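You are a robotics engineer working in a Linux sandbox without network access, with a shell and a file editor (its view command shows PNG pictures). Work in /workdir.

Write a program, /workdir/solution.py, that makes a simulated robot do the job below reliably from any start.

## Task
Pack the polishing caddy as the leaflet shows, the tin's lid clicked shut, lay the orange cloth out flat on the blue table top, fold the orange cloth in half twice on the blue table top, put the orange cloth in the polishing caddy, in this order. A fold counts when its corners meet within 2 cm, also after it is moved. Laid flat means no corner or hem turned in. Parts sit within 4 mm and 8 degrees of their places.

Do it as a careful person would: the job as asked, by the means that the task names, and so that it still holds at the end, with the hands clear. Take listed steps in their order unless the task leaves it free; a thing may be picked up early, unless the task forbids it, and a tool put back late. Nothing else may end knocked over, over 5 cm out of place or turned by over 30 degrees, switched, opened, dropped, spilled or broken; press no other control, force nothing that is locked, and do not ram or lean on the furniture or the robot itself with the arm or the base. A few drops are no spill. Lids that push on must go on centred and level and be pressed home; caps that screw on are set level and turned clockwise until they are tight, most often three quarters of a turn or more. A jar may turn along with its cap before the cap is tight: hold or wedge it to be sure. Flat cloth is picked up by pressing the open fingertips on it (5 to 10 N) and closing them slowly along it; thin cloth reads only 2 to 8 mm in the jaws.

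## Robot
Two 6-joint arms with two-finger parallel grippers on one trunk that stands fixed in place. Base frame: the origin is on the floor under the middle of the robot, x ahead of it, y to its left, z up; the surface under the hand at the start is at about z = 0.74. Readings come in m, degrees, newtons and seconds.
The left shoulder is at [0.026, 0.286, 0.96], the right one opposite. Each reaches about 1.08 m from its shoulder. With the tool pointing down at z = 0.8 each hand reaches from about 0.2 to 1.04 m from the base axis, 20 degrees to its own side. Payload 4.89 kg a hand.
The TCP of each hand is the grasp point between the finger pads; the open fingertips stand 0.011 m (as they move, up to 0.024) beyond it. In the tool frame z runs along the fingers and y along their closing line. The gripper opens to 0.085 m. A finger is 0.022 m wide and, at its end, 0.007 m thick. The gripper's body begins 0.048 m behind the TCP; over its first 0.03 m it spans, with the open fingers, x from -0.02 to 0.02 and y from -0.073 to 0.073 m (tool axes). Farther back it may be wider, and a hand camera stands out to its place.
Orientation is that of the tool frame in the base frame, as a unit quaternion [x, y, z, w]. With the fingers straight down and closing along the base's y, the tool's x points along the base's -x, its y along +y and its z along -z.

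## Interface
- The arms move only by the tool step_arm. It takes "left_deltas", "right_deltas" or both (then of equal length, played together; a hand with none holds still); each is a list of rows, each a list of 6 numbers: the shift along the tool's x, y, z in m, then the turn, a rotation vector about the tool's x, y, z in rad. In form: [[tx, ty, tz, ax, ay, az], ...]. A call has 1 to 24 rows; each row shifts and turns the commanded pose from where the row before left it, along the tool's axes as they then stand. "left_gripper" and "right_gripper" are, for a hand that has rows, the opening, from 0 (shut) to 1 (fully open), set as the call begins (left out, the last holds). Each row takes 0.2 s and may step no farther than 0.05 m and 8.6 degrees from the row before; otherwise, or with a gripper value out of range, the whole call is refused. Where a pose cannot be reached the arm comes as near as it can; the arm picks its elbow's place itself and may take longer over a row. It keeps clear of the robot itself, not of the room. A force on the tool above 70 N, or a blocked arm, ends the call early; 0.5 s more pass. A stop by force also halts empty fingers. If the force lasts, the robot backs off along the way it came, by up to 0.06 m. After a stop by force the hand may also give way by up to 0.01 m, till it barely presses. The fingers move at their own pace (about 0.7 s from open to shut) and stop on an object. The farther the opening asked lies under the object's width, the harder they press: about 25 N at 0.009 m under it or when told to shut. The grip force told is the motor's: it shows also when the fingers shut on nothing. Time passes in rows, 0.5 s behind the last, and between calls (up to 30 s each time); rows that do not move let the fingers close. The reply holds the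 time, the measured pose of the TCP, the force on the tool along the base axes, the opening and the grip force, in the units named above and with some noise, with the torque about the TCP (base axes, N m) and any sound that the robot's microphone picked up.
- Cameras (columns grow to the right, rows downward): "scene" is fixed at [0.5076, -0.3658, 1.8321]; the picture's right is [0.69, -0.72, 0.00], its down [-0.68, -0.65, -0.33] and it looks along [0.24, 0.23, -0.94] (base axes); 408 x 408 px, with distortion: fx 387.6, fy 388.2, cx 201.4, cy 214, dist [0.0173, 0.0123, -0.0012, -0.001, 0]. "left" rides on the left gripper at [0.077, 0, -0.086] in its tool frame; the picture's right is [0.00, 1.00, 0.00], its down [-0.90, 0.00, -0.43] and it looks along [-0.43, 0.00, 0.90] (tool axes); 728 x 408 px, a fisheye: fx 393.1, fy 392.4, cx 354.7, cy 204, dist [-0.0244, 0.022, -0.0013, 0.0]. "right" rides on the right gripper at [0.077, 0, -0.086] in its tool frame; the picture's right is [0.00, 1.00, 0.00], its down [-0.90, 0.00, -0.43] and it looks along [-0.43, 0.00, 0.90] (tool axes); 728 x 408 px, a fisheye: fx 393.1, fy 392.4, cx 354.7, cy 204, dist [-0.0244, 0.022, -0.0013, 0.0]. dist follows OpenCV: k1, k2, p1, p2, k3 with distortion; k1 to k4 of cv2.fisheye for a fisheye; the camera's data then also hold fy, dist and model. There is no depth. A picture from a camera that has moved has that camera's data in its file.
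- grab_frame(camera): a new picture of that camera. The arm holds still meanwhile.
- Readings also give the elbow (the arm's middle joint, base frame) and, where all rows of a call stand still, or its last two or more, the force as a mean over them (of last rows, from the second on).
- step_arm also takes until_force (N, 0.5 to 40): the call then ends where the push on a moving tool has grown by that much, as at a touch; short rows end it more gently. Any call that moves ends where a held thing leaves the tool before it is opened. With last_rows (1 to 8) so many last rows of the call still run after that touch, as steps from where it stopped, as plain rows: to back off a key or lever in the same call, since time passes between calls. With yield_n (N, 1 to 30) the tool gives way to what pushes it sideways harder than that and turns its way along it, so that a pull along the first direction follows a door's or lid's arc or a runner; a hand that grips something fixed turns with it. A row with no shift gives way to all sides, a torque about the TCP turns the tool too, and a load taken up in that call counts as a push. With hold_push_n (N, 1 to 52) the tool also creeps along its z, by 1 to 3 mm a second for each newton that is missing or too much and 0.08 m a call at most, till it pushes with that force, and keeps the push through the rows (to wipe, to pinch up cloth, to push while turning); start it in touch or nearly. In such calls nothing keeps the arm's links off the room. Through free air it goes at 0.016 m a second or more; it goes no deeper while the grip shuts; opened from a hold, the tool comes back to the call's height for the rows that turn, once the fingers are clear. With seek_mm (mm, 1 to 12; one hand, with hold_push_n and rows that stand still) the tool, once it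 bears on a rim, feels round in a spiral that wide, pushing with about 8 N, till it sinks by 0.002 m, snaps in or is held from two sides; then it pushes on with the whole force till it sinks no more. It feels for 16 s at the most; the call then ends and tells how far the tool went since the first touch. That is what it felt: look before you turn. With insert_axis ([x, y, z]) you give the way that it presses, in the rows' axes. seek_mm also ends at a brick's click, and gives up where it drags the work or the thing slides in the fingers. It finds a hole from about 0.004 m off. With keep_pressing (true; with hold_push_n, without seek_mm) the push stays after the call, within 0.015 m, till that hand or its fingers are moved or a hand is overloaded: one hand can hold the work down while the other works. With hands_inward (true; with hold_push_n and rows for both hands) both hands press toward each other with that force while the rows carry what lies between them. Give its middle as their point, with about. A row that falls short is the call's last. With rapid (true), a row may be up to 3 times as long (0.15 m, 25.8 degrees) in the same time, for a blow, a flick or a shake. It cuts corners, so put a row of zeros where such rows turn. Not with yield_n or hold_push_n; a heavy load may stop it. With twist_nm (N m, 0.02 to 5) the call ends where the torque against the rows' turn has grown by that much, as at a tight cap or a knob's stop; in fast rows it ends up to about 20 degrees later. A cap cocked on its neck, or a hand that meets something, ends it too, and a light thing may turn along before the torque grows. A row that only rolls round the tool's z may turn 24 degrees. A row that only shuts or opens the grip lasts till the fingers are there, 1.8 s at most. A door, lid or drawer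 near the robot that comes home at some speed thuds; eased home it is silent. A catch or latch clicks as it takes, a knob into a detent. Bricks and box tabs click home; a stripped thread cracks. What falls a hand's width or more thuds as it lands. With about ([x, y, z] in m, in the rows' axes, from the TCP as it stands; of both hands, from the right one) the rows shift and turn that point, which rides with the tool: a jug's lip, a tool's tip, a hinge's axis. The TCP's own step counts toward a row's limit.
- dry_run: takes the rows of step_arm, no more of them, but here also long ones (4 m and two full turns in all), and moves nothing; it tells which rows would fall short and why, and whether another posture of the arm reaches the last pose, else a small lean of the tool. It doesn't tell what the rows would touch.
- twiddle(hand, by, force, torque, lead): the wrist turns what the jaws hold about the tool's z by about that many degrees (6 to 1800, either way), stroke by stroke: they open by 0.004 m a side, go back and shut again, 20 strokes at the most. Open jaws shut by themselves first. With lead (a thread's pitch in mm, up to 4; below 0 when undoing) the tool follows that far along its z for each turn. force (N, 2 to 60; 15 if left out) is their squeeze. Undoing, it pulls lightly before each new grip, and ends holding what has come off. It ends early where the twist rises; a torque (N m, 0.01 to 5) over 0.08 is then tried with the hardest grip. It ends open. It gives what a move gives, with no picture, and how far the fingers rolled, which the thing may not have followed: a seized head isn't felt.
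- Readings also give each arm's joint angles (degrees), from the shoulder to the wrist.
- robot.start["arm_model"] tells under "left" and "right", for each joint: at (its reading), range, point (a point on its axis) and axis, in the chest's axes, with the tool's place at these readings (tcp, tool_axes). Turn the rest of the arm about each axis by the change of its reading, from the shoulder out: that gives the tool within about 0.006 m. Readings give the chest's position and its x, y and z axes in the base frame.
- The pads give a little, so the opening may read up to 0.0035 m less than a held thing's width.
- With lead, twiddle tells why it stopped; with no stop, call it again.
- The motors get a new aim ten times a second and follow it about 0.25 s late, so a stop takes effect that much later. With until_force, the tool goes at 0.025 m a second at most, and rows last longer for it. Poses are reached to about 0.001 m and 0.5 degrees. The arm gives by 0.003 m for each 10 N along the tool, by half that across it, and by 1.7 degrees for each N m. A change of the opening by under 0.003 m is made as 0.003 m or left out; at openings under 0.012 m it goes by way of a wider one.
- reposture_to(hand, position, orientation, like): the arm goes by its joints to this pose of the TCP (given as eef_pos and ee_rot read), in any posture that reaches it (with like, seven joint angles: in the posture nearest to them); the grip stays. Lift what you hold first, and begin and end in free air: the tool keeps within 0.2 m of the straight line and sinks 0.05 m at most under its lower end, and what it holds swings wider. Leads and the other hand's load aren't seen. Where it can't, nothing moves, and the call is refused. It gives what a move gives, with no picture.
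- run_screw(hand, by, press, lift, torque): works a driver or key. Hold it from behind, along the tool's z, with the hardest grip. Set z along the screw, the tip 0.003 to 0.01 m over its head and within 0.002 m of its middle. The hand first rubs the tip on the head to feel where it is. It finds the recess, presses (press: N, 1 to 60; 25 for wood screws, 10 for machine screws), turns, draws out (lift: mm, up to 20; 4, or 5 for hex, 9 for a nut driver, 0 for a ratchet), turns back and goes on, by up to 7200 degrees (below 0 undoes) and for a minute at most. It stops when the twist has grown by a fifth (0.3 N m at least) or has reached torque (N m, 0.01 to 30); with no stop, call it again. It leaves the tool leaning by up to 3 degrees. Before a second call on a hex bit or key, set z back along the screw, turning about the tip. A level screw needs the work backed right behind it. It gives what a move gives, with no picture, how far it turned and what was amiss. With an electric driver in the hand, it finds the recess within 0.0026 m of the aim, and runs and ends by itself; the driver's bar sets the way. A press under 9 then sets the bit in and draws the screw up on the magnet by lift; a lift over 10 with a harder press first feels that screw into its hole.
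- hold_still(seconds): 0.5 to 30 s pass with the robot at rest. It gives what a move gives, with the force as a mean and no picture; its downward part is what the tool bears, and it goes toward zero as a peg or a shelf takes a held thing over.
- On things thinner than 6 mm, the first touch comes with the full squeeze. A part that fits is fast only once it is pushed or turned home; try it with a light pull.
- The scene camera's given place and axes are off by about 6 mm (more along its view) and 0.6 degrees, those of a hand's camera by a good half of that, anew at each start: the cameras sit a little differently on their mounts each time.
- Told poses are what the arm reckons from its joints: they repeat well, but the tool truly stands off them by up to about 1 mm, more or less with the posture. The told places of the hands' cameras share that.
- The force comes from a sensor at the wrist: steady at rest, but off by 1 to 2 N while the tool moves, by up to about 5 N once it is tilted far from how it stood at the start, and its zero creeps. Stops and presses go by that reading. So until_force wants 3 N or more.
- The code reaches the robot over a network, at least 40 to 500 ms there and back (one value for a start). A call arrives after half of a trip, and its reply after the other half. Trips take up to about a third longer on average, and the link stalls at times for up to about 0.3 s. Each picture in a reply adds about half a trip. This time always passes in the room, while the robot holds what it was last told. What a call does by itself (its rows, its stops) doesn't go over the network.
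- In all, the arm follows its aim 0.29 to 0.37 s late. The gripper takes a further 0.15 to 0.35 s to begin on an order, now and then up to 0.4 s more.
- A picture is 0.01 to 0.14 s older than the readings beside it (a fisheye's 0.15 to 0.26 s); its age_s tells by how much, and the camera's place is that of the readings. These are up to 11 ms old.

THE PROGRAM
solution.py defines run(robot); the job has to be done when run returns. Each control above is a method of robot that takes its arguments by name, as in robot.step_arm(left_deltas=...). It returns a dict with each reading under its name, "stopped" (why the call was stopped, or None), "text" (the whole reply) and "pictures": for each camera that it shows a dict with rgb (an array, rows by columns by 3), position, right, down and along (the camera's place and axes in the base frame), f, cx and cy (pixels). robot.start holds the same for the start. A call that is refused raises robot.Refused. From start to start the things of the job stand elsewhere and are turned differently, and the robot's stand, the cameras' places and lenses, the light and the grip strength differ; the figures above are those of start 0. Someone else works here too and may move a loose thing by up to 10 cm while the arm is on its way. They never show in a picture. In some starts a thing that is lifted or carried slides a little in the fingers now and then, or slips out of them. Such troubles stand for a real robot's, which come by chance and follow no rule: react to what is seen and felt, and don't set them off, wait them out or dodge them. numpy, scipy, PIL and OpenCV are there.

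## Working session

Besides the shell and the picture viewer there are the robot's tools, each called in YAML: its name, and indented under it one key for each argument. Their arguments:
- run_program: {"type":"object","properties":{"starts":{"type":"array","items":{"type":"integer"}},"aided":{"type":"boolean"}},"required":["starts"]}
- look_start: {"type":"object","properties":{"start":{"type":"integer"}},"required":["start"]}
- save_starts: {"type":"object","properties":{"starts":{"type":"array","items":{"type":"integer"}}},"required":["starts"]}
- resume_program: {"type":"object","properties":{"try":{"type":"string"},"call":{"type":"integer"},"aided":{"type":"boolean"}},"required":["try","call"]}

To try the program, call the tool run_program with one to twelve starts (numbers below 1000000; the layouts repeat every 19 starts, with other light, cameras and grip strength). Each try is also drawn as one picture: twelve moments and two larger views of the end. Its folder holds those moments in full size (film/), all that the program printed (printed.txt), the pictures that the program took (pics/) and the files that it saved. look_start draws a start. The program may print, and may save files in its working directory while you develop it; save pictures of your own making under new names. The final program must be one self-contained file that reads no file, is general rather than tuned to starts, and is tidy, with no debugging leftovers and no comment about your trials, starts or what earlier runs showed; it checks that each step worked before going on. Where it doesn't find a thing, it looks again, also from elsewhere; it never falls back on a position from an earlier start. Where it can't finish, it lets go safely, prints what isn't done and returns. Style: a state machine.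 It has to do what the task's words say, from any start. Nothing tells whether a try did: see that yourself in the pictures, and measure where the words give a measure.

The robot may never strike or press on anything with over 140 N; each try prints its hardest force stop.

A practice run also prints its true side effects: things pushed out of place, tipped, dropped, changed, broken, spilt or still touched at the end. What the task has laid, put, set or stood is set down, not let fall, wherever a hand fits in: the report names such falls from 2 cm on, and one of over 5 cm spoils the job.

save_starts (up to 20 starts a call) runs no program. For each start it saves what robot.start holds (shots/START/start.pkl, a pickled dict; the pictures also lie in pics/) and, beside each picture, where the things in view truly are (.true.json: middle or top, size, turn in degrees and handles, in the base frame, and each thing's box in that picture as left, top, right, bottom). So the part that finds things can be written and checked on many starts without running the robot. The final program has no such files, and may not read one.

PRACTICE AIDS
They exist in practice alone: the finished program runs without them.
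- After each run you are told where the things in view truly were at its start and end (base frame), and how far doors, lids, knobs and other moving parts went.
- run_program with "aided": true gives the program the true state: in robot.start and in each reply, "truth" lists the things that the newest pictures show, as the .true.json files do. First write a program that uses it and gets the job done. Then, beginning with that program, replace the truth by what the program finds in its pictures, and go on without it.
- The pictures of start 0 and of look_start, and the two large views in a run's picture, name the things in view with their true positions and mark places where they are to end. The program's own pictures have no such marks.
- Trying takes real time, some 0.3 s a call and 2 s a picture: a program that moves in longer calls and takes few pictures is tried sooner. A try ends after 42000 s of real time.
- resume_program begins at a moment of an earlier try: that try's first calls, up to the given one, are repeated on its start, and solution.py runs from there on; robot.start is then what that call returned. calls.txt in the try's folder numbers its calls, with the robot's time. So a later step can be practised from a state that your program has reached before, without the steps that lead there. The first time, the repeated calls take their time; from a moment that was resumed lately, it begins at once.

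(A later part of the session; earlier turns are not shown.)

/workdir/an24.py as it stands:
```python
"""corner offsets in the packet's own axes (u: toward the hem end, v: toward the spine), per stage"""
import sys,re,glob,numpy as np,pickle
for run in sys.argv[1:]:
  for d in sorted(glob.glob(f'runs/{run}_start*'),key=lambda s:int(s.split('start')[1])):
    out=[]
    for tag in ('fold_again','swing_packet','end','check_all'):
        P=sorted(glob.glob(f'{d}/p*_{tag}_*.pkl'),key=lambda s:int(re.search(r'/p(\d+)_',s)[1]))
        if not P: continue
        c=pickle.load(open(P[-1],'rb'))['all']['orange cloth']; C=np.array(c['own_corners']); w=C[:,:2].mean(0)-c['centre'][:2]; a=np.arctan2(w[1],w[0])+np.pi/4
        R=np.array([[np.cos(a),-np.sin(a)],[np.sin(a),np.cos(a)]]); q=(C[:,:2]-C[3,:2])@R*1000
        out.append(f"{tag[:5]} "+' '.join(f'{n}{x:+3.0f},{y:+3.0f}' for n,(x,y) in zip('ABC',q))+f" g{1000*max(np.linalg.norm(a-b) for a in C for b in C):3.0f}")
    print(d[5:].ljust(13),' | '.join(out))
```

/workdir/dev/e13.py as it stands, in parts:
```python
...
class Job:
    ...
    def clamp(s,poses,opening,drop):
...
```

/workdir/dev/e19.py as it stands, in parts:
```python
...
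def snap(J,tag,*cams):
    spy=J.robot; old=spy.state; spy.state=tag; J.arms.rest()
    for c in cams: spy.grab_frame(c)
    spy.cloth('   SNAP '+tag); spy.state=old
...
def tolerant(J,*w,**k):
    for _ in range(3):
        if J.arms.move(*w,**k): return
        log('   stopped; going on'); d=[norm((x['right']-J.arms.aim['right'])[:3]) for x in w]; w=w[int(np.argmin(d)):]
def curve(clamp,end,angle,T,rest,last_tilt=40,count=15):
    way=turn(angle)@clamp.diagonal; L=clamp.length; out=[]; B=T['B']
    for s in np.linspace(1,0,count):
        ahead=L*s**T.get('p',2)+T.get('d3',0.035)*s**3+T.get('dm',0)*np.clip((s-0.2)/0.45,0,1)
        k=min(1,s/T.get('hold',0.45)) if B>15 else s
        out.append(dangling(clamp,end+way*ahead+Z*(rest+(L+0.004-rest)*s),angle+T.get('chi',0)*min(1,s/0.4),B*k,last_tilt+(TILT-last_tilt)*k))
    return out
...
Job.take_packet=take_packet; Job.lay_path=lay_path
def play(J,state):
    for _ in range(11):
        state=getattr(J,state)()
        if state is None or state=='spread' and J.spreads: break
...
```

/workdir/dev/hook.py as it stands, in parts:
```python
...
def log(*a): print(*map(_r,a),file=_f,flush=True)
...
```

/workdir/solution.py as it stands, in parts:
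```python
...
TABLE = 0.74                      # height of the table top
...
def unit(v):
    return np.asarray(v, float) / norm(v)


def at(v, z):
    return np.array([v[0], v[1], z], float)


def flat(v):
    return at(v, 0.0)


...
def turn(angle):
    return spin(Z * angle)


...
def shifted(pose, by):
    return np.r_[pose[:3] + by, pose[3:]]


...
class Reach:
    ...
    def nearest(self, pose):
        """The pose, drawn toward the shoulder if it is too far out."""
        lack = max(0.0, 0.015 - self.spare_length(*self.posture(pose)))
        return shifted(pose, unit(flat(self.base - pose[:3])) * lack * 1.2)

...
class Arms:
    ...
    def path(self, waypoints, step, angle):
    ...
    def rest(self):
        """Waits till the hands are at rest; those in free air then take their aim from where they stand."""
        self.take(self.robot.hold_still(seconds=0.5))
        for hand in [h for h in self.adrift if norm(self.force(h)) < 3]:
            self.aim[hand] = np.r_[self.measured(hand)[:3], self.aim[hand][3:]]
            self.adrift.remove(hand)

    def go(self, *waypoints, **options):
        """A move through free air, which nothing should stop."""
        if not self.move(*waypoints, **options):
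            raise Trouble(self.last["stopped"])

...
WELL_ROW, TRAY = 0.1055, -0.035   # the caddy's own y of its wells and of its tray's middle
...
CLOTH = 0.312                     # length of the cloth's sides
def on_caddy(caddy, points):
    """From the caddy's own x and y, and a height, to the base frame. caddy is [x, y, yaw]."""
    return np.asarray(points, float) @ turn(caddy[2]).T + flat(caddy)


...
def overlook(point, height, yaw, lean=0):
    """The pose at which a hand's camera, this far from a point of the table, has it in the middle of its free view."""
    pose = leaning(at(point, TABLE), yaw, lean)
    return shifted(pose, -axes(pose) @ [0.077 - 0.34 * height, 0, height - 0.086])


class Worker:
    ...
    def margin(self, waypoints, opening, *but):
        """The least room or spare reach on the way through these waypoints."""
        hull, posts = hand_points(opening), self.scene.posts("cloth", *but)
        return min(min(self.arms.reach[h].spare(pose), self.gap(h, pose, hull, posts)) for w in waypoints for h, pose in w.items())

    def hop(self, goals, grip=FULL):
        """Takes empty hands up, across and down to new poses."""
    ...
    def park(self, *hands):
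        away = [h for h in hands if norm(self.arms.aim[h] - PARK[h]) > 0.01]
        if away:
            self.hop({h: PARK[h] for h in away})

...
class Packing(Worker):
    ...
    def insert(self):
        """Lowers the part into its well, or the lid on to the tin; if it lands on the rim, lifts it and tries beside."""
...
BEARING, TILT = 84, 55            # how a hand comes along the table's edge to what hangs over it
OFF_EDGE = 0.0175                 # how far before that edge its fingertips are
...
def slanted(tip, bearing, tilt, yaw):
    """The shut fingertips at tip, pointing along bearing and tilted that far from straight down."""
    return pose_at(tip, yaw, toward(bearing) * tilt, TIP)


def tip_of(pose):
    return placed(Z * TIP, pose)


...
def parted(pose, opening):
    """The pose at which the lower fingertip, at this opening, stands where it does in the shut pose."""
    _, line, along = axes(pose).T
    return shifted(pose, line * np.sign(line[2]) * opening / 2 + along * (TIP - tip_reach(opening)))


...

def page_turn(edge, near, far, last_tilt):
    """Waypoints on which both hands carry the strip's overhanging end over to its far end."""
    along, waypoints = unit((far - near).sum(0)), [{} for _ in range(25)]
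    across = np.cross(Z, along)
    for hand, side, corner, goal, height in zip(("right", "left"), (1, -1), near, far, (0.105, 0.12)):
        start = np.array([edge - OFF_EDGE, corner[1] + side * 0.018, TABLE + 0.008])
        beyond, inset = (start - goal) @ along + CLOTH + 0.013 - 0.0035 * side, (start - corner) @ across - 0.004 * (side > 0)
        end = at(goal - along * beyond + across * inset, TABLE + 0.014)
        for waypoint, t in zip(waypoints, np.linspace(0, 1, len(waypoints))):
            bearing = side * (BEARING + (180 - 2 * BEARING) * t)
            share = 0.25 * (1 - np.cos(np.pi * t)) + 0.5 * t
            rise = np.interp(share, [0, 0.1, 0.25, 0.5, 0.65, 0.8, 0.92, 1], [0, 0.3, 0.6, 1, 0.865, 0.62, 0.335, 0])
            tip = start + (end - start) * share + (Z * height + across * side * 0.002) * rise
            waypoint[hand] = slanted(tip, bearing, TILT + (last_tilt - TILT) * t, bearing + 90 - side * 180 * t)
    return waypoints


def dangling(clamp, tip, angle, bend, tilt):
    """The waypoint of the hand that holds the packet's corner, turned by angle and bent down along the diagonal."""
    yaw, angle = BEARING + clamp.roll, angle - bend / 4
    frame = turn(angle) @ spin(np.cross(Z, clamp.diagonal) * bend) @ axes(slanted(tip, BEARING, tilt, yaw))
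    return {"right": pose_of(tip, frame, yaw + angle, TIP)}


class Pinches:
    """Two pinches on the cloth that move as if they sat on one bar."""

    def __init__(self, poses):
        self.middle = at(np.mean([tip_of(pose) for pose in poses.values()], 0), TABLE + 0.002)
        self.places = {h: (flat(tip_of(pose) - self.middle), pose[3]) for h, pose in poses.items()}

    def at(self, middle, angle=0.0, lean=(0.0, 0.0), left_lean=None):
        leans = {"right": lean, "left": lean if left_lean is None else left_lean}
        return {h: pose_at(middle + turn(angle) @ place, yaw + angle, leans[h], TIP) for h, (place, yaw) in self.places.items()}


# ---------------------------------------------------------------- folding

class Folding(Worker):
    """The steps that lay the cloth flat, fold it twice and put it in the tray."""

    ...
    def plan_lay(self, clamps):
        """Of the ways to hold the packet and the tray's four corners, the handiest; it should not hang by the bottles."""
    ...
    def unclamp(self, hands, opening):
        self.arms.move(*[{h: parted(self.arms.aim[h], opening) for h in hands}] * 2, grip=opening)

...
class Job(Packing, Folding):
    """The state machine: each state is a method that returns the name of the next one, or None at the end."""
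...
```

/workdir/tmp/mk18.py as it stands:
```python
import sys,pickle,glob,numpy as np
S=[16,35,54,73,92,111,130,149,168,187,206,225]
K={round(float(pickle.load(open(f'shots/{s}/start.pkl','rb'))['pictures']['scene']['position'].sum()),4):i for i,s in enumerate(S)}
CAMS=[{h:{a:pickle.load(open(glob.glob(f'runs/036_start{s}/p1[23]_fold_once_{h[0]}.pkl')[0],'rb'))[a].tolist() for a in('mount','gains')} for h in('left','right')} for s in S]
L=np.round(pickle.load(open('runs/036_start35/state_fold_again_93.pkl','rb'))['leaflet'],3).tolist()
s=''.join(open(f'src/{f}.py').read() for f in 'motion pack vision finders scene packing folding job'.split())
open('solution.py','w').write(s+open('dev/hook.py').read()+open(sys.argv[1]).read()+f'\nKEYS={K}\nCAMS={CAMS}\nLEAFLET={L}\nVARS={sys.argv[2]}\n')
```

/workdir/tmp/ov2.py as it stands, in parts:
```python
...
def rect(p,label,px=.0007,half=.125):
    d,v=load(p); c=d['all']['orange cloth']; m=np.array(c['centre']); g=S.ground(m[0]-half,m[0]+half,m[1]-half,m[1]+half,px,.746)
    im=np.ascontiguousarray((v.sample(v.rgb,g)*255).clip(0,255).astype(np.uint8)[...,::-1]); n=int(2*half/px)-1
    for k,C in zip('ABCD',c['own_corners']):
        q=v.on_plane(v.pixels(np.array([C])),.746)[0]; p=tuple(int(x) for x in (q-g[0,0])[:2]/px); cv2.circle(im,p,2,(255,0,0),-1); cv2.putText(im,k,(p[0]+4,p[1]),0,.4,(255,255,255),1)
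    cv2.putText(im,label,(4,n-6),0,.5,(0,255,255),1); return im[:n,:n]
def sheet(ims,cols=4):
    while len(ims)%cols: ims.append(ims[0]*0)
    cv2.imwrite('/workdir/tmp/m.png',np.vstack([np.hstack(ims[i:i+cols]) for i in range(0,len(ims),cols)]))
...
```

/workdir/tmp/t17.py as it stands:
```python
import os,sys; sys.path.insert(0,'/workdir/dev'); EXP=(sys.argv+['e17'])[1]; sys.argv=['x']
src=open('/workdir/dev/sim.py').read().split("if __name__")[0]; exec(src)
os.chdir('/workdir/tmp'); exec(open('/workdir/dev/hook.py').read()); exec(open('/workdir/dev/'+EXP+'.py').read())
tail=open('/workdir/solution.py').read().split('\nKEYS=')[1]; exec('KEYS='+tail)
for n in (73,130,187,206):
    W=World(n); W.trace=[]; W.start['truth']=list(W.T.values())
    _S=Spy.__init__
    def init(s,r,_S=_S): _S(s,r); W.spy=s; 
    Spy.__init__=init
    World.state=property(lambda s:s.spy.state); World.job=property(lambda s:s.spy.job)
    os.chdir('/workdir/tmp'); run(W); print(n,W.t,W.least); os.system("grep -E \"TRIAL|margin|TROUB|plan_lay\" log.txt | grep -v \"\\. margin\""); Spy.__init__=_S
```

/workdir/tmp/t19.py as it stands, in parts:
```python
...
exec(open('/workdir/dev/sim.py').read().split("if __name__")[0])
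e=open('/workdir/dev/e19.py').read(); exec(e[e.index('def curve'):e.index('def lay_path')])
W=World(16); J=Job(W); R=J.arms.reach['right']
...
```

View /workdir/tmp/m.png

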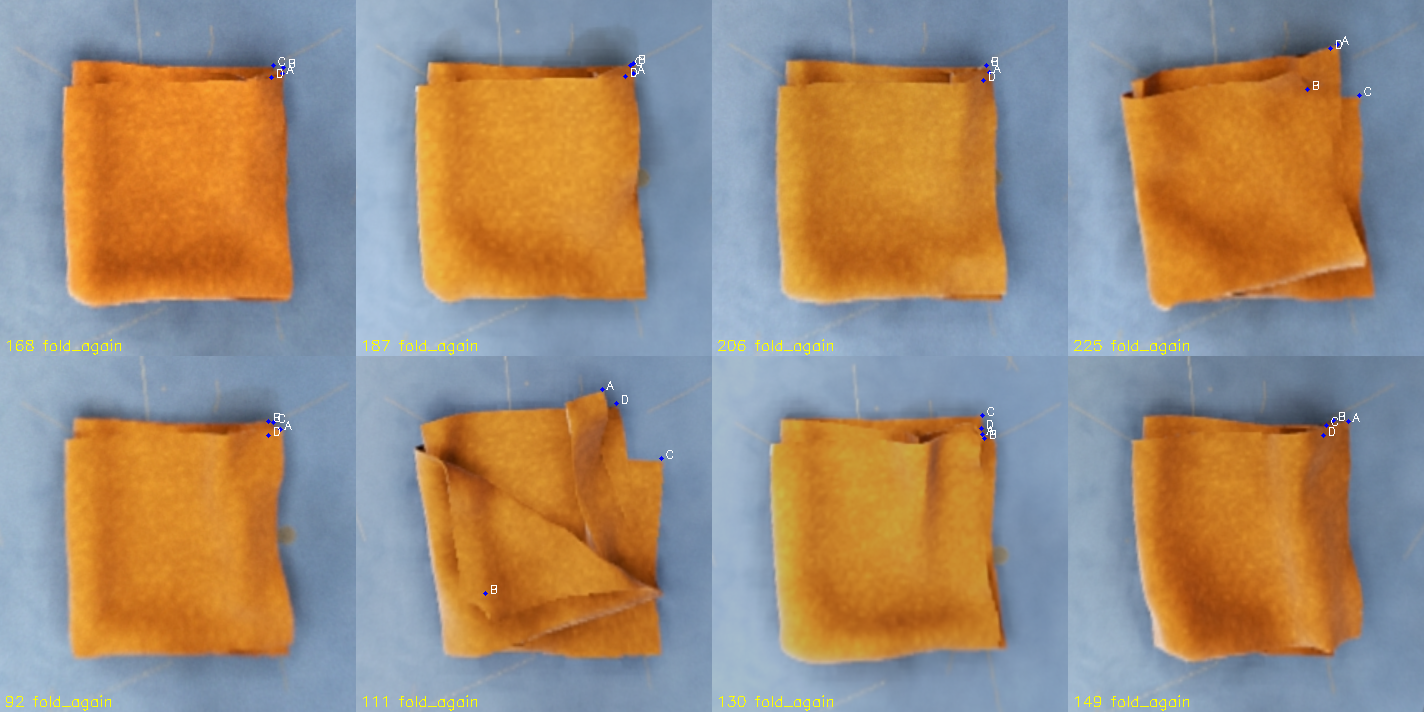

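```bash
cd /workdir && python3 - <<'EOF'
s=open('dev/e19.py').read()
head=s[:s.index('def curve(')]
tail=s[s.index('def play('):]
body='''def page_turn(edge, near, far, last_tilt):
    along, waypoints = unit((far - near).sum(0)), [{} for _ in range(25)]
    across = np.cross(Z, along)
    for hand, side, corner, goal, height in zip(("right", "left"), (1, -1), near, far, V['H']):
        start = np.array([edge - OFF_EDGE, corner[1] + side * 0.018, TABLE + 0.008])
        beyond, inset = (start - goal) @ along + CLOTH + 0.013 - 0.0035 * side - V['over']*(side<0), (start - corner) @ across - 0.004 * (side > 0)
        end = at(goal - along * beyond + across * inset, TABLE + 0.014)
        for waypoint, t in zip(waypoints, np.linspace(0, 1, len(waypoints))):
            bearing = side * (BEARING + (180 - 2 * BEARING) * t)
            share = 0.25 * (1 - np.cos(np.pi * t)) + 0.5 * t
            rise = np.interp(share, [0, 0.1, 0.25, 0.5, 0.65, 0.8, 0.92, 1], [0, 0.3, 0.6, 1, 0.865, 0.62, 0.335, 0])
            tip = start + (end - start) * share + (Z * height + across * side * 0.002) * rise
            waypoint[hand] = slanted(tip, bearing, TILT + (last_tilt - TILT) * t, bearing + 90 - side * 180 * t)
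    return waypoints
BASE=dict(B=58,p=1.5,dm=0.03,w=(0,0.3),chi=0,hold=(0,0.45),side=0,low=0)
LAYS=dict(cur=dict(w=(0.2,0.65)),late={},p12=dict(p=1.2),chi=dict(w=(0.2,0.65),chi=-20),latechi=dict(chi=-20),chi0=dict(chi=14),B45=dict(B=45),
          early=dict(hold=(0.3,0.8)),sideP=dict(side=40),sideM=dict(side=-40),p1=dict(p=1.0,w=(0,0.6)),far=dict(dm=0.045,w=(0,0.45)))
def curve(clamp,end,angle,name,rest,first_tilt=TILT,last_tilt=40,count=15):
    T={**BASE,**LAYS[name]}; way=turn(angle)@clamp.diagonal; L=clamp.length; out=[]
    for s in np.linspace(1,0,count):
        k=np.interp(s,T['hold'],[0,1]); drag=turn(T['side'])@way*np.interp(s,T['w'],[0,T['dm']])
        out.append(dangling(clamp,end+way*L*s**T['p']+drag+Z*(rest+(L+0.004-rest)*s),angle+T['chi']*min(1,s/0.45),T['B']*k,last_tilt+(first_tilt-last_tilt)*k))
    return out
def lift(clamp,tip,angle,name):
    T={**BASE,**LAYS[name]}; way=turn(angle)@clamp.diagonal; L=clamp.length; a,b=np.array([angle,0,40]),np.array([angle-10,T['B'],TILT])
    return [dangling(clamp,tip+way*L*0.85*t**1.4+Z*(L+0.05)*t,*(a+(b-a)*min(1,t/0.4))) for t in np.linspace(0,1,14)[1:]]
def lay_path(J,clamp,angle,bend,first_tilt,last_tilt):
    way = turn(angle) @ clamp.diagonal
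    end = on_caddy(J.scene.caddy, [0, TRAY, TABLE]) + turn(angle) @ flat(clamp.tip - clamp.middle) + way * 0.006
    return curve(clamp,end,angle,V['end'],0.022,first_tilt,last_tilt)+[dangling(clamp,end-way*(J.bite+0.014)+Z*0.034,angle,0,last_tilt)]
def carry_packet(J):
    spy=J.robot; spy.state='carry_packet'; arms,clamp=J.arms,J.clamp
    angle=-85; centre=np.array([0.66,-0.02,TABLE]); end=centre+turn(angle)@flat(clamp.tip-clamp.middle)
    for n,T in enumerate(V['T']):
        w=curve(clamp,end,angle,T,0.018); log('TRIAL',n,{T:''},J.margin(w,0.0))
        tolerant(J,{'right':shifted(w[0]['right'],Z*0.035)})
        if n==0: J.hop({'left':overlook(centre,0.36,-105,30)})
        arms.rest()
        tolerant(J,*w,step=0.025); snap(J,f'laid{n}','left')
        tolerant(J,*lift(clamp,end+Z*0.018,angle,(V['T']+[V['end']])[n+1]))
    J.park('left'); spy.state='lay_packet'
    plan=J.plan_lay([clamp]); first,*rest,out=J.lay_path(*plan)
    a,b=tip_of(arms.aim['right']),tip_of(first['right'])
    w=[dangling(clamp,at(a+(b-a)*t,b[2]+0.06+0.06*np.sin(np.pi*t)**0.5),angle-10+(plan[1]-angle+10)*t,58,TILT) for t in np.linspace(0,1,12)]
    log('carry margin',J.margin(w,0.0)); tolerant(J,*[{'right':arms.reach['right'].nearest(x['right'])} for x in w],{'right':arms.reach['right'].nearest(shifted(first['right'],Z*0.035))})
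    arms.rest(); tolerant(J,first,*rest,step=0.025)
    J.unclamp(["right"], 0.022)
    pose = parted(out["right"], 0.022)
    arms.go({"right": pose}, step=0.008)
    arms.go({"right": arms.reach["right"].nearest(np.r_[pose[:3] + Z * 0.08, pose[3], pose[4:] * 0.6])}, step=0.02)
    return "check_all"
Job.carry_packet=carry_packet; Job.lay_path=lay_path
'''
open('dev/e20.py','w').write(head+body+tail)
import random
names='cur late p12 chi latechi chi0 B45 early sideP sideM p1 far'.split()
F=[((0.105,0.13),0.004),((0.10,0.14),0.004),((0.105,0.13),0.009)]
V=[]
for i in range(12):
    T=[names[(i+d)%12] for d in (0,1,3,7,9)]
    V.append(dict(H=F[i%3][0],over=F[i%3][1],T=T,end=['late','latechi','p12','chi'][i%4]))
open('tmp/vars43.txt','w').write(repr(V))
EOF
python3 tmp/mk18.py dev/e20.py "$(cat tmp/vars43.txt)" && python3 tmp/t17.py e20 2>&1 | cut -c1-160 | tail -44; rm -f tmp/p[0-9][0-9]_*
```

```text
   . plan_lay -90 -54.0 58 55 40
TRIAL 0 {'sideM': ''} 0.0392
TRIAL 1 {'p1': ''} 0.043
TRIAL 2 {'cur': ''} 0.0377
TRIAL 3 {'latechi': ''} -0.0
TRIAL 4 {'B45': ''} 0.0562
   . plan_lay -90 -54.0 58 55 40
carry margin 0.0293
   . plan_lay -90 -54.0 58 55 40
TRIAL 0 {'chi': ''} -0.0015
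TRIAL 1 {'latechi': ''} -0.0
TRIAL 2 {'B45': ''} 0.0562
TRIAL 3 {'p1': ''} 0.043
TRIAL 4 {'cur': ''} 0.0377
   . plan_lay -90 -54.0 58 55 40
carry margin 0.0293
   . plan_lay -90 -54.0 58 55 40
TRIAL 0 {'B45': ''} 0.0561
TRIAL 1 {'early': ''} 0.0524
TRIAL 2 {'sideM': ''} 0.0392
TRIAL 3 {'late': ''} 0.0392
TRIAL 4 {'chi': ''} -0.0015
   . plan_lay -90 -54.0 58 55 40
carry margin 0.0293
   . plan_lay -90 -54.0 58 55 40
TRIAL 0 {'sideM': ''} 0.0392
TRIAL 1 {'p1': ''} 0.043
TRIAL 2 {'cur': ''} 0.0377
TRIAL 3 {'latechi': ''} -0.0
TRIAL 4 {'B45': ''} 0.0562
   . plan_lay -90 -54.0 58 55 40
carry margin 0.0293
   . plan_lay -90 -54.0 58 55 40
TRIAL 0 {'p1': ''} 0.043
TRIAL 1 {'far': ''} 0.0416
TRIAL 2 {'late': ''} 0.0392
TRIAL 3 {'chi0': ''} 0.0695
TRIAL 4 {'early': ''} 0.0524
   . plan_lay -90 -54.0 58 55 40
carry margin 0.0293
73 303.8000000000001 (np.float64(-0.002), 'carry_packet', 'right')
130 301.40000000000015 (np.float64(-0.002), 'carry_packet', 'right')
187 303.6 (np.float64(-0.0), 'carry_packet', 'right')
206 301.40000000000015 (np.float64(0.013), 'carry_packet', 'right')
```

```bash
cd /workdir && sed -i 's/angle=-85; centre/angle=-76; centre/; s/overlook(centre,0.36,-105,30)/overlook(centre,0.38,-96,34)/' dev/e20.py && python3 tmp/mk18.py dev/e20.py "$(cat tmp/vars43.txt)" && python3 tmp/t17.py e20 2>&1 | cut -c1-160 | grep -v "plan_lay\|carry m" | sort -u -k3 | tail -24; rm -f tmp/p[0-9][0-9]_*
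```

```text
73 303.2000000000001 (np.float64(0.016), 'carry_packet', 'right')
187 303.0 (np.float64(0.017), 'carry_packet', 'right')
206 300.8000000000001 (np.float64(0.03), 'carry_packet', 'right')
TRIAL 2 {'B45': ''} 0.0741
TRIAL 0 {'chi': ''} 0.0156
TRIAL 3 {'chi0': ''} 0.0847
TRIAL 4 {'cur': ''} 0.0563
TRIAL 1 {'early': ''} 0.0706
TRIAL 1 {'far': ''} 0.0602
TRIAL 3 {'late': ''} 0.0578
TRIAL 1 {'latechi': ''} 0.017
TRIAL 3 {'p1': ''} 0.0615
TRIAL 2 {'sideM': ''} 0.0585
TRIAL 0 {'sideM': ''} 0.0586
```

run_program:
  starts: [16,35,54,73,92,111,130,149,168,187,206,225]
  aided: true

```text
start 16: the program ran to its end; ended at 357 s after 153 calls; force stops 0; side effects: none; picture: runs/043_start16/film.png
truly, at the start (base frame, m): polishing caddy middle [0.789, -0.351, 0.755], turned 21.0 degrees; wax tin middle [0.74, 0.288, 0.757], turned -71.0 degrees; polish bottle middle [0.84, 0.263, 0.788], turned -67.0 degrees; tire shine bottle middle [0.956, 0.225, 0.783], turned 150.0 degrees; glass cleaner bottle middle [0.62, 0.373, 0.778], turned 99.0 degrees; wax tin lid middle [0.595, 0.231, 0.746], turned -145.0 degrees; orange cloth middle [0.658, 0.021, 0.743], its own corners [[0.52, 0.133, 0.741], [0.546, -0.173, 0.747], [0.639, 0.113, 0.742], [0.827, 0.153, 0.741]], 64% lying open; blue table top top [0.86, -0.02, 0.74], turned -90.0 degrees; polishing caddy top [0.801, -0.383, 0.744], turned 21.0 degrees
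truly, at the end (base frame, m): polishing caddy middle [0.789, -0.351, 0.755], turned 21.0 degrees; wax tin middle [0.741, 0.553, 0.757], turned -61.0 degrees; polish bottle middle [0.84, 0.546, 0.788], turned -68.0 degrees; tire shine bottle middle [0.956, 0.225, 0.783], turned 150.0 degrees; glass cleaner bottle middle [0.635, 0.555, 0.778], turned 73.0 degrees; wax tin lid middle [0.595, 0.55, 0.746], turned -153.0 degrees; orange cloth middle [0.8, -0.379, 0.748], its own corners [[0.704, -0.339, 0.75], [0.7, -0.336, 0.748], [0.698, -0.342, 0.747], [0.699, -0.342, 0.745]], 27% lying open; blue table top top [0.86, -0.02, 0.74], turned -90.0 degrees; polishing caddy top [0.801, -0.383, 0.744], turned 21.0 degrees; caddy leaflet middle [1.102, -0.24, 0.873], turned -102.0 degrees

start 35: the program ran to its end; ended at 367 s after 153 calls; force stops 0; side effects: none; picture: runs/043_start35/film.png
truly, at the start (base frame, m): polishing caddy middle [0.789, -0.351, 0.755], turned 21.0 degrees; wax tin middle [0.74, 0.288, 0.757], turned -71.0 degrees; polish bottle middle [0.84, 0.263, 0.788], turned -67.0 degrees; tire shine bottle middle [0.956, 0.225, 0.783], turned 150.0 degrees; glass cleaner bottle middle [0.62, 0.373, 0.778], turned 99.0 degrees; wax tin lid middle [0.595, 0.231, 0.746], turned -145.0 degrees; orange cloth middle [0.658, 0.021, 0.743], its own corners [[0.52, 0.133, 0.741], [0.546, -0.173, 0.747], [0.639, 0.113, 0.742], [0.827, 0.153, 0.741]], 64% lying open; blue table top top [0.86, -0.02, 0.74], turned -90.0 degrees; polishing caddy top [0.801, -0.383, 0.744], turned 21.0 degrees
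truly, at the end (base frame, m): polishing caddy middle [0.789, -0.351, 0.755], turned 21.0 degrees; tire shine bottle middle [0.956, 0.225, 0.783], turned 150.0 degrees; orange cloth middle [0.8, -0.382, 0.749], its own corners [[0.705, -0.333, 0.75], [0.697, -0.332, 0.748], [0.71, -0.329, 0.746], [0.711, -0.331, 0.745]], 27% lying open; blue table top top [0.86, -0.02, 0.74], turned -90.0 degrees; polishing caddy top [0.801, -0.383, 0.744], turned 21.0 degrees; caddy leaflet middle [1.102, -0.24, 0.873], turned -102.0 degrees

start 54: the program ran to its end; ended at 337 s after 153 calls; force stops 0; side effects: none; picture: runs/043_start54/film.png
truly, at the start (base frame, m): polishing caddy middle [0.788, -0.352, 0.755], turned 21.0 degrees; wax tin middle [0.74, 0.288, 0.757], turned -71.0 degrees; polish bottle middle [0.84, 0.262, 0.788], turned -67.0 degrees; tire shine bottle middle [0.957, 0.225, 0.783], turned 150.0 degrees; glass cleaner bottle middle [0.621, 0.373, 0.778], turned 99.0 degrees; wax tin lid middle [0.595, 0.231, 0.746], turned -145.0 degrees; orange cloth middle [0.658, 0.02, 0.743], its own corners [[0.52, 0.133, 0.741], [0.546, -0.174, 0.747], [0.639, 0.113, 0.742], [0.828, 0.153, 0.741]], 64% lying open; blue table top top [0.86, -0.02, 0.74], turned -90.0 degrees; polishing caddy top [0.801, -0.383, 0.744], turned 21.0 degrees
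truly, at the end (base frame, m): polishing caddy middle [0.788, -0.352, 0.755], turned 21.0 degrees; wax tin middle [0.74, 0.554, 0.757], turned -63.0 degrees; polish bottle middle [0.839, 0.546, 0.788], turned -66.0 degrees; tire shine bottle middle [0.957, 0.225, 0.783], turned 150.0 degrees; orange cloth middle [0.802, -0.377, 0.749], its own corners [[0.696, -0.343, 0.749], [0.694, -0.343, 0.745], [0.709, -0.332, 0.747], [0.712, -0.332, 0.745]], 27% lying open; blue table top top [0.86, -0.02, 0.74], turned -90.0 degrees; polishing caddy top [0.801, -0.383, 0.744], turned 21.0 degrees; caddy leaflet middle [1.102, -0.241, 0.873], turned -102.0 degrees

start 73: the program ran to its end; ended at 301 s after 153 calls; force stops 0; side effects: none; picture: runs/043_start73/film.png
truly, at the start (base frame, m): polishing caddy middle [0.788, -0.352, 0.755], turned 21.0 degrees; wax tin middle [0.74, 0.288, 0.757], turned -71.0 degrees; polish bottle middle [0.84, 0.262, 0.788], turned -67.0 degrees; tire shine bottle middle [0.957, 0.225, 0.783], turned 150.0 degrees; glass cleaner bottle middle [0.621, 0.373, 0.778], turned 99.0 degrees; wax tin lid middle [0.595, 0.231, 0.746], turned -145.0 degrees; orange cloth middle [0.658, 0.02, 0.743], its own corners [[0.52, 0.133, 0.741], [0.546, -0.174, 0.747], [0.639, 0.113, 0.742], [0.828, 0.153, 0.741]], 64% lying open; blue table top top [0.86, -0.02, 0.74], turned -90.0 degrees; polishing caddy top [0.801, -0.383, 0.744], turned 21.0 degrees
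truly, at the end (base frame, m): polishing caddy middle [0.788, -0.352, 0.755], turned 21.0 degrees; polish bottle middle [0.84, 0.548, 0.788], turned -66.0 degrees; tire shine bottle middle [0.957, 0.225, 0.783], turned 150.0 degrees; orange cloth middle [0.795, -0.388, 0.748], its own corners [[0.707, -0.337, 0.75], [0.701, -0.334, 0.747], [0.699, -0.337, 0.747], [0.702, -0.337, 0.745]], 27% lying open; blue table top top [0.86, -0.02, 0.74], turned -90.0 degrees; polishing caddy top [0.801, -0.383, 0.744], turned 21.0 degrees; caddy leaflet middle [1.102, -0.241, 0.873], turned -102.0 degrees

start 92: the program ran to its end; ended at 345 s after 153 calls; force stops 0; side effects: none; picture: runs/043_start92/film.png
truly, at the start (base frame, m): polishing caddy middle [0.789, -0.351, 0.755], turned 21.0 degrees; wax tin middle [0.74, 0.288, 0.757], turned -71.0 degrees; polish bottle middle [0.84, 0.263, 0.788], turned -67.0 degrees; tire shine bottle middle [0.956, 0.225, 0.783], turned 150.0 degrees; glass cleaner bottle middle [0.62, 0.373, 0.778], turned 99.0 degrees; wax tin lid middle [0.595, 0.231, 0.746], turned -145.0 degrees; orange cloth middle [0.658, 0.021, 0.743], its own corners [[0.52, 0.133, 0.741], [0.546, -0.173, 0.747], [0.639, 0.113, 0.742], [0.827, 0.153, 0.741]], 64% lying open; blue table top top [0.86, -0.02, 0.74], turned -90.0 degrees; polishing caddy top [0.801, -0.383, 0.744], turned 21.0 degrees
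truly, at the end (base frame, m): polishing caddy middle [0.789, -0.351, 0.755], turned 21.0 degrees; wax tin middle [0.741, 0.556, 0.757], turned -62.0 degrees; polish bottle middle [0.84, 0.548, 0.788], turned -75.0 degrees; tire shine bottle middle [0.956, 0.225, 0.783], turned 150.0 degrees; wax tin lid middle [0.595, 0.555, 0.746], turned -151.0 degrees; orange cloth middle [0.797, -0.386, 0.748], its own corners [[0.699, -0.338, 0.748], [0.696, -0.339, 0.746], [0.705, -0.332, 0.747], [0.708, -0.329, 0.746]], 27% lying open; blue table top top [0.86, -0.02, 0.74], turned -90.0 degrees; polishing caddy top [0.801, -0.383, 0.744], turned 21.0 degrees; caddy leaflet middle [1.102, -0.24, 0.873], turned -102.0 degrees

start 111: the program ran to its end; ended at 313 s after 153 calls; force stops 0; side effects: none; picture: runs/043_start111/film.png
truly, at the start (base frame, m): polishing caddy middle [0.789, -0.351, 0.755], turned 21.0 degrees; wax tin middle [0.74, 0.288, 0.757], turned -71.0 degrees; polish bottle middle [0.84, 0.263, 0.788], turned -67.0 degrees; tire shine bottle middle [0.956, 0.225, 0.783], turned 150.0 degrees; glass cleaner bottle middle [0.62, 0.373, 0.778], turned 99.0 degrees; wax tin lid middle [0.595, 0.231, 0.746], turned -145.0 degrees; orange cloth middle [0.658, 0.021, 0.743], its own corners [[0.52, 0.133, 0.741], [0.546, -0.173, 0.747], [0.639, 0.113, 0.742], [0.827, 0.153, 0.741]], 64% lying open; blue table top top [0.86, -0.02, 0.74], turned -90.0 degrees; polishing caddy top [0.801, -0.383, 0.744], turned 21.0 degrees
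truly, at the end (base frame, m): polishing caddy middle [0.789, -0.351, 0.755], turned 21.0 degrees; wax tin middle [0.74, 0.554, 0.757], turned -81.0 degrees; polish bottle middle [0.84, 0.547, 0.788], turned -67.0 degrees; tire shine bottle middle [0.956, 0.225, 0.783], turned 150.0 degrees; orange cloth middle [0.795, -0.387, 0.748], its own corners [[0.699, -0.336, 0.75], [0.692, -0.338, 0.747], [0.701, -0.341, 0.746], [0.703, -0.341, 0.745]], 27% lying open; blue table top top [0.86, -0.02, 0.74], turned -90.0 degrees; polishing caddy top [0.801, -0.383, 0.744], turned 21.0 degrees; caddy leaflet middle [1.102, -0.24, 0.873], turned -102.0 degrees

start 130: the program ran to its end; ended at 361 s after 153 calls; force stops 0; side effects: none; picture: runs/043_start130/film.png
truly, at the start (base frame, m): polishing caddy middle [0.788, -0.352, 0.755], turned 21.0 degrees; wax tin middle [0.74, 0.288, 0.757], turned -71.0 degrees; polish bottle middle [0.84, 0.262, 0.788], turned -67.0 degrees; tire shine bottle middle [0.957, 0.225, 0.783], turned 150.0 degrees; glass cleaner bottle middle [0.621, 0.373, 0.778], turned 99.0 degrees; wax tin lid middle [0.595, 0.231, 0.746], turned -145.0 degrees; orange cloth middle [0.658, 0.02, 0.743], its own corners [[0.52, 0.133, 0.741], [0.546, -0.174, 0.747], [0.639, 0.113, 0.742], [0.828, 0.153, 0.741]], 64% lying open; blue table top top [0.86, -0.02, 0.74], turned -90.0 degrees; polishing caddy top [0.801, -0.383, 0.744], turned 21.0 degrees
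truly, at the end (base frame, m): polishing caddy middle [0.788, -0.352, 0.755], turned 21.0 degrees; tire shine bottle middle [0.957, 0.225, 0.783], turned 150.0 degrees; orange cloth middle [0.801, -0.378, 0.748], its own corners [[0.702, -0.344, 0.75], [0.701, -0.345, 0.748], [0.696, -0.343, 0.746], [0.697, -0.341, 0.745]], 27% lying open; blue table top top [0.86, -0.02, 0.74], turned -90.0 degrees; polishing caddy top [0.801, -0.383, 0.744], turned 21.0 degrees; caddy leaflet middle [1.102, -0.241, 0.873], turned -102.0 degrees

start 149: the program ran to its end; ended at 306 s after 153 calls; force stops 0; side effects: none; picture: runs/043_start149/film.png
truly, at the start (base frame, m): polishing caddy middle [0.788, -0.352, 0.755], turned 21.0 degrees; wax tin middle [0.74, 0.288, 0.757], turned -71.0 degrees; polish bottle middle [0.84, 0.262, 0.788], turned -67.0 degrees; tire shine bottle middle [0.957, 0.225, 0.783], turned 150.0 degrees; glass cleaner bottle middle [0.621, 0.373, 0.778], turned 99.0 degrees; wax tin lid middle [0.595, 0.231, 0.746], turned -145.0 degrees; orange cloth middle [0.658, 0.02, 0.743], its own corners [[0.52, 0.133, 0.741], [0.546, -0.174, 0.747], [0.639, 0.113, 0.742], [0.828, 0.153, 0.741]], 64% lying open; blue table top top [0.86, -0.02, 0.74], turned -90.0 degrees; polishing caddy top [0.801, -0.383, 0.744], turned 21.0 degrees
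truly, at the end (base frame, m): polishing caddy middle [0.788, -0.352, 0.755], turned 21.0 degrees; wax tin middle [0.74, 0.556, 0.757], turned -65.0 degrees; polish bottle middle [0.84, 0.548, 0.788], turned -69.0 degrees; tire shine bottle middle [0.957, 0.225, 0.783], turned 150.0 degrees; glass cleaner bottle middle [0.634, 0.561, 0.778], turned 59.0 degrees; wax tin lid middle [0.594, 0.554, 0.746], turned -151.0 degrees; orange cloth middle [0.798, -0.39, 0.748], its own corners [[0.706, -0.341, 0.75], [0.703, -0.339, 0.748], [0.706, -0.335, 0.746], [0.707, -0.333, 0.745]], 27% lying open; blue table top top [0.86, -0.02, 0.74], turned -90.0 degrees; polishing caddy top [0.801, -0.383, 0.744], turned 21.0 degrees; caddy leaflet middle [1.102, -0.241, 0.873], turned -102.0 degrees

start 168: the program ran to its end; ended at 352 s after 153 calls; force stops 0; side effects: none; picture: runs/043_start168/film.png
truly, at the start (base frame, m): polishing caddy middle [0.788, -0.352, 0.755], turned 21.0 degrees; wax tin middle [0.74, 0.288, 0.757], turned -71.0 degrees; polish bottle middle [0.84, 0.262, 0.788], turned -67.0 degrees; tire shine bottle middle [0.957, 0.225, 0.783], turned 150.0 degrees; glass cleaner bottle middle [0.621, 0.373, 0.778], turned 99.0 degrees; wax tin lid middle [0.595, 0.231, 0.746], turned -145.0 degrees; orange cloth middle [0.658, 0.02, 0.743], its own corners [[0.52, 0.133, 0.741], [0.546, -0.174, 0.747], [0.639, 0.113, 0.742], [0.828, 0.153, 0.741]], 64% lying open; blue table top top [0.86, -0.02, 0.74], turned -90.0 degrees; polishing caddy top [0.801, -0.383, 0.744], turned 21.0 degrees
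truly, at the end (base frame, m): polishing caddy middle [0.788, -0.352, 0.755], turned 21.0 degrees; wax tin middle [0.741, 0.554, 0.757], turned -62.0 degrees; polish bottle middle [0.84, 0.547, 0.788], turned -67.0 degrees; tire shine bottle middle [0.957, 0.225, 0.783], turned 150.0 degrees; wax tin lid middle [0.595, 0.551, 0.746], turned -152.0 degrees; orange cloth middle [0.796, -0.387, 0.748], its own corners [[0.694, -0.344, 0.748], [0.69, -0.342, 0.745], [0.707, -0.336, 0.747], [0.71, -0.336, 0.745]], 27% lying open; blue table top top [0.86, -0.02, 0.74], turned -90.0 degrees; polishing caddy top [0.801, -0.383, 0.744], turned 21.0 degrees; caddy leaflet middle [1.102, -0.241, 0.873], turned -102.0 degrees

start 187: the program ran to its end; ended at 332 s after 153 calls; force stops 0; side effects: none; picture: runs/043_start187/film.png
truly, at the start (base frame, m): polishing caddy middle [0.788, -0.352, 0.755], turned 21.0 degrees; wax tin middle [0.74, 0.288, 0.757], turned -71.0 degrees; polish bottle middle [0.84, 0.262, 0.788], turned -67.0 degrees; tire shine bottle middle [0.957, 0.225, 0.783], turned 150.0 degrees; glass cleaner bottle middle [0.621, 0.373, 0.778], turned 99.0 degrees; wax tin lid middle [0.595, 0.231, 0.746], turned -145.0 degrees; orange cloth middle [0.658, 0.02, 0.743], its own corners [[0.52, 0.133, 0.741], [0.546, -0.174, 0.747], [0.639, 0.113, 0.742], [0.828, 0.153, 0.741]], 64% lying open; blue table top top [0.86, -0.02, 0.74], turned -90.0 degrees; polishing caddy top [0.801, -0.383, 0.744], turned 21.0 degrees
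truly, at the end (base frame, m): polishing caddy middle [0.788, -0.352, 0.755], turned 21.0 degrees; tire shine bottle middle [0.957, 0.225, 0.783], turned 150.0 degrees; orange cloth middle [0.796, -0.388, 0.748], its own corners [[0.701, -0.345, 0.75], [0.696, -0.347, 0.748], [0.7, -0.34, 0.746], [0.699, -0.341, 0.745]], 27% lying open; blue table top top [0.86, -0.02, 0.74], turned -90.0 degrees; polishing caddy top [0.801, -0.383, 0.744], turned 21.0 degrees; caddy leaflet middle [1.102, -0.241, 0.873], turned -102.0 degrees

start 206: the program ran to its end; ended at 364 s after 153 calls; force stops 0; side effects: none; picture: runs/043_start206/film.png
truly, at the start (base frame, m): polishing caddy middle [0.789, -0.351, 0.755], turned 21.0 degrees; wax tin middle [0.74, 0.288, 0.757], turned -71.0 degrees; polish bottle middle [0.84, 0.263, 0.788], turned -67.0 degrees; tire shine bottle middle [0.956, 0.225, 0.783], turned 150.0 degrees; glass cleaner bottle middle [0.62, 0.373, 0.778], turned 99.0 degrees; wax tin lid middle [0.595, 0.231, 0.746], turned -145.0 degrees; orange cloth middle [0.658, 0.021, 0.743], its own corners [[0.52, 0.133, 0.741], [0.546, -0.173, 0.747], [0.639, 0.113, 0.742], [0.827, 0.153, 0.741]], 64% lying open; blue table top top [0.86, -0.02, 0.74], turned -90.0 degrees; polishing caddy top [0.801, -0.383, 0.744], turned 21.0 degrees
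truly, at the end (base frame, m): polishing caddy middle [0.789, -0.351, 0.755], turned 21.0 degrees; tire shine bottle middle [0.956, 0.225, 0.783], turned 150.0 degrees; orange cloth middle [0.799, -0.383, 0.749], its own corners [[0.701, -0.339, 0.75], [0.695, -0.342, 0.749], [0.702, -0.343, 0.747], [0.704, -0.345, 0.745]], 27% lying open; blue table top top [0.86, -0.02, 0.74], turned -90.0 degrees; polishing caddy top [0.801, -0.383, 0.744], turned 21.0 degrees; caddy leaflet middle [1.102, -0.24, 0.873], turned -102.0 degrees

start 225: the program ran to its end; ended at 304 s after 153 calls; force stops 0; side effects: none; picture: runs/043_start225/film.png
truly, at the start (base frame, m): polishing caddy middle [0.788, -0.352, 0.755], turned 21.0 degrees; wax tin middle [0.74, 0.288, 0.757], turned -71.0 degrees; polish bottle middle [0.84, 0.262, 0.788], turned -67.0 degrees; tire shine bottle middle [0.957, 0.225, 0.783], turned 150.0 degrees; glass cleaner bottle middle [0.621, 0.373, 0.778], turned 99.0 degrees; wax tin lid middle [0.595, 0.231, 0.746], turned -145.0 degrees; orange cloth middle [0.658, 0.02, 0.743], its own corners [[0.52, 0.133, 0.741], [0.546, -0.174, 0.747], [0.639, 0.113, 0.742], [0.828, 0.153, 0.741]], 64% lying open; blue table top top [0.86, -0.02, 0.74], turned -90.0 degrees; polishing caddy top [0.801, -0.383, 0.744], turned 21.0 degrees
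truly, at the end (base frame, m): polishing caddy middle [0.788, -0.352, 0.755], turned 21.0 degrees; wax tin middle [0.74, 0.555, 0.757], turned -62.0 degrees; polish bottle middle [0.839, 0.55, 0.788], turned -66.0 degrees; tire shine bottle middle [0.957, 0.225, 0.783], turned 150.0 degrees; glass cleaner bottle middle [0.635, 0.562, 0.778], turned 53.0 degrees; wax tin lid middle [0.594, 0.557, 0.746], turned -151.0 degrees; orange cloth middle [0.795, -0.389, 0.748], its own corners [[0.704, -0.338, 0.75], [0.701, -0.338, 0.748], [0.701, -0.334, 0.747], [0.702, -0.334, 0.745]], 27% lying open; blue table top top [0.86, -0.02, 0.74], turned -90.0 degrees; polishing caddy top [0.801, -0.383, 0.744], turned 21.0 degrees; caddy leaflet middle [1.102, -0.241, 0.873], turned -102.0 degrees
```

```bash
cd /workdir && cp tmp/solution_042.py solution.py; python3 an24.py 043; cat > tmp/m43.py <<'EOF'
import sys,glob,re; sys.path.insert(0,'/workdir/tmp')
from ov2 import *
run=sys.argv[1]; ims=[]
for s in sys.argv[2:]:
    L=open(f'/workdir/runs/{run}_start{s}/log.txt').read(); V=eval(re.search(r'VAR (.*)',L)[1])
    ims.append(rect(sorted(glob.glob(f'/workdir/runs/{run}_start{s}/p*_fold_again_l.pkl'))[-1],f"{s} H{V['H'][1]} o{V['over']}",px=.0008,half=.12))
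    ims.append(rect(glob.glob(f'/workdir/runs/{run}_start{s}/p*_end_r.pkl')[0],f"{s} end "+V['end'],px=.0008,half=.12))
sheet(ims,6)
EOF
python3 tmp/m43.py 043 16 35 54 73 92 111 130 149 168 187 206 225
```

```text
043_start16   fold_ A -1, -7 B -2,-13 C +1,-10 g 14 | swing A -2, -7 B -3,-14 C +1,-10 g 14 | end A -6, -1 B -3, -5 C +1, -0 g  8
043_start35   fold_ A+10, -4 B+15, -6 C +1, -7 g 16 | swing A +9, -4 B+15, -5 C +1, -7 g 16 | end A +6, +0 B+14, -3 C +0, -2 g 14
043_start54   fold_ A+10, -4 B +9, -5 C +3, -7 g 11 | swing A+20, -2 B+20, +3 C +1, -6 g 22 | end A+19, +4 B+21, +3 C +3, -1 g 21
043_start73   fold_ A -1, -5 B -0,-13 C +2,-10 g 13 | swing A -3, -6 B -0,-12 C +2, -9 g 12 | end A -5, +1 B +0, -3 C +3, -1 g  9
043_start92   fold_ A+15, +1 B+15, -2 C +3, -6 g 15 | swing A+14, +1 B+15, -1 C +4, -5 g 15 | end A+11, +6 B+14, +6 C +4, +2 g 16
043_start111  fold_ A -3, -8 B -7,-15 C +3, -8 g 18 | swing A +5, -9 B+11, -8 C +3, -7 g 14 | end A +2, -6 B +9, -6 C +2, -1 g 12
043_start130  fold_ A -1, -4 B -1, -9 C +3, -9 g 10 | swing A -1, -4 B -1, -8 C +3, -8 g  9 | end A -3, +5 B -2, +5 C +2, +1 g  8
043_start149  fold_ A +7, +1 B +5, -5 C +3, -8 g 10 | swing A +6, +1 B +4, -5 C +1, -7 g 10 | end A +3, +7 B +5, +5 C +1, +2 g  9
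043_start168  fold_ A +9, -2 B +8, -7 C +4, -7 g 12 | swing A+19, +0 B+20, -0 C +3, -7 g 22 | end A+18, +2 B+21, -1 C +3, -1 g 21
043_start187  fold_ A +2, -3 B +4, -7 C -1,-10 g 10 | swing A +1, -4 B +3, -7 C -1,-10 g 10 | end A -0, +4 B +5, +5 C -1, -1 g  8
043_start206  fold_ A -4, -8 B -8,-15 C +3, -9 g 19 | swing A +5, -9 B +8,-12 C +3, -8 g 14 | end A +0, -7 B +7, -6 C +1, -3 g 10
043_start225  fold_ A +3, -3 B +2, -8 C +2,-10 g 10 | swing A +3, -3 B +1, -7 C +2,-10 g 10 | end A -1, +4 B +2, +4 C +1, -0 g  7
```

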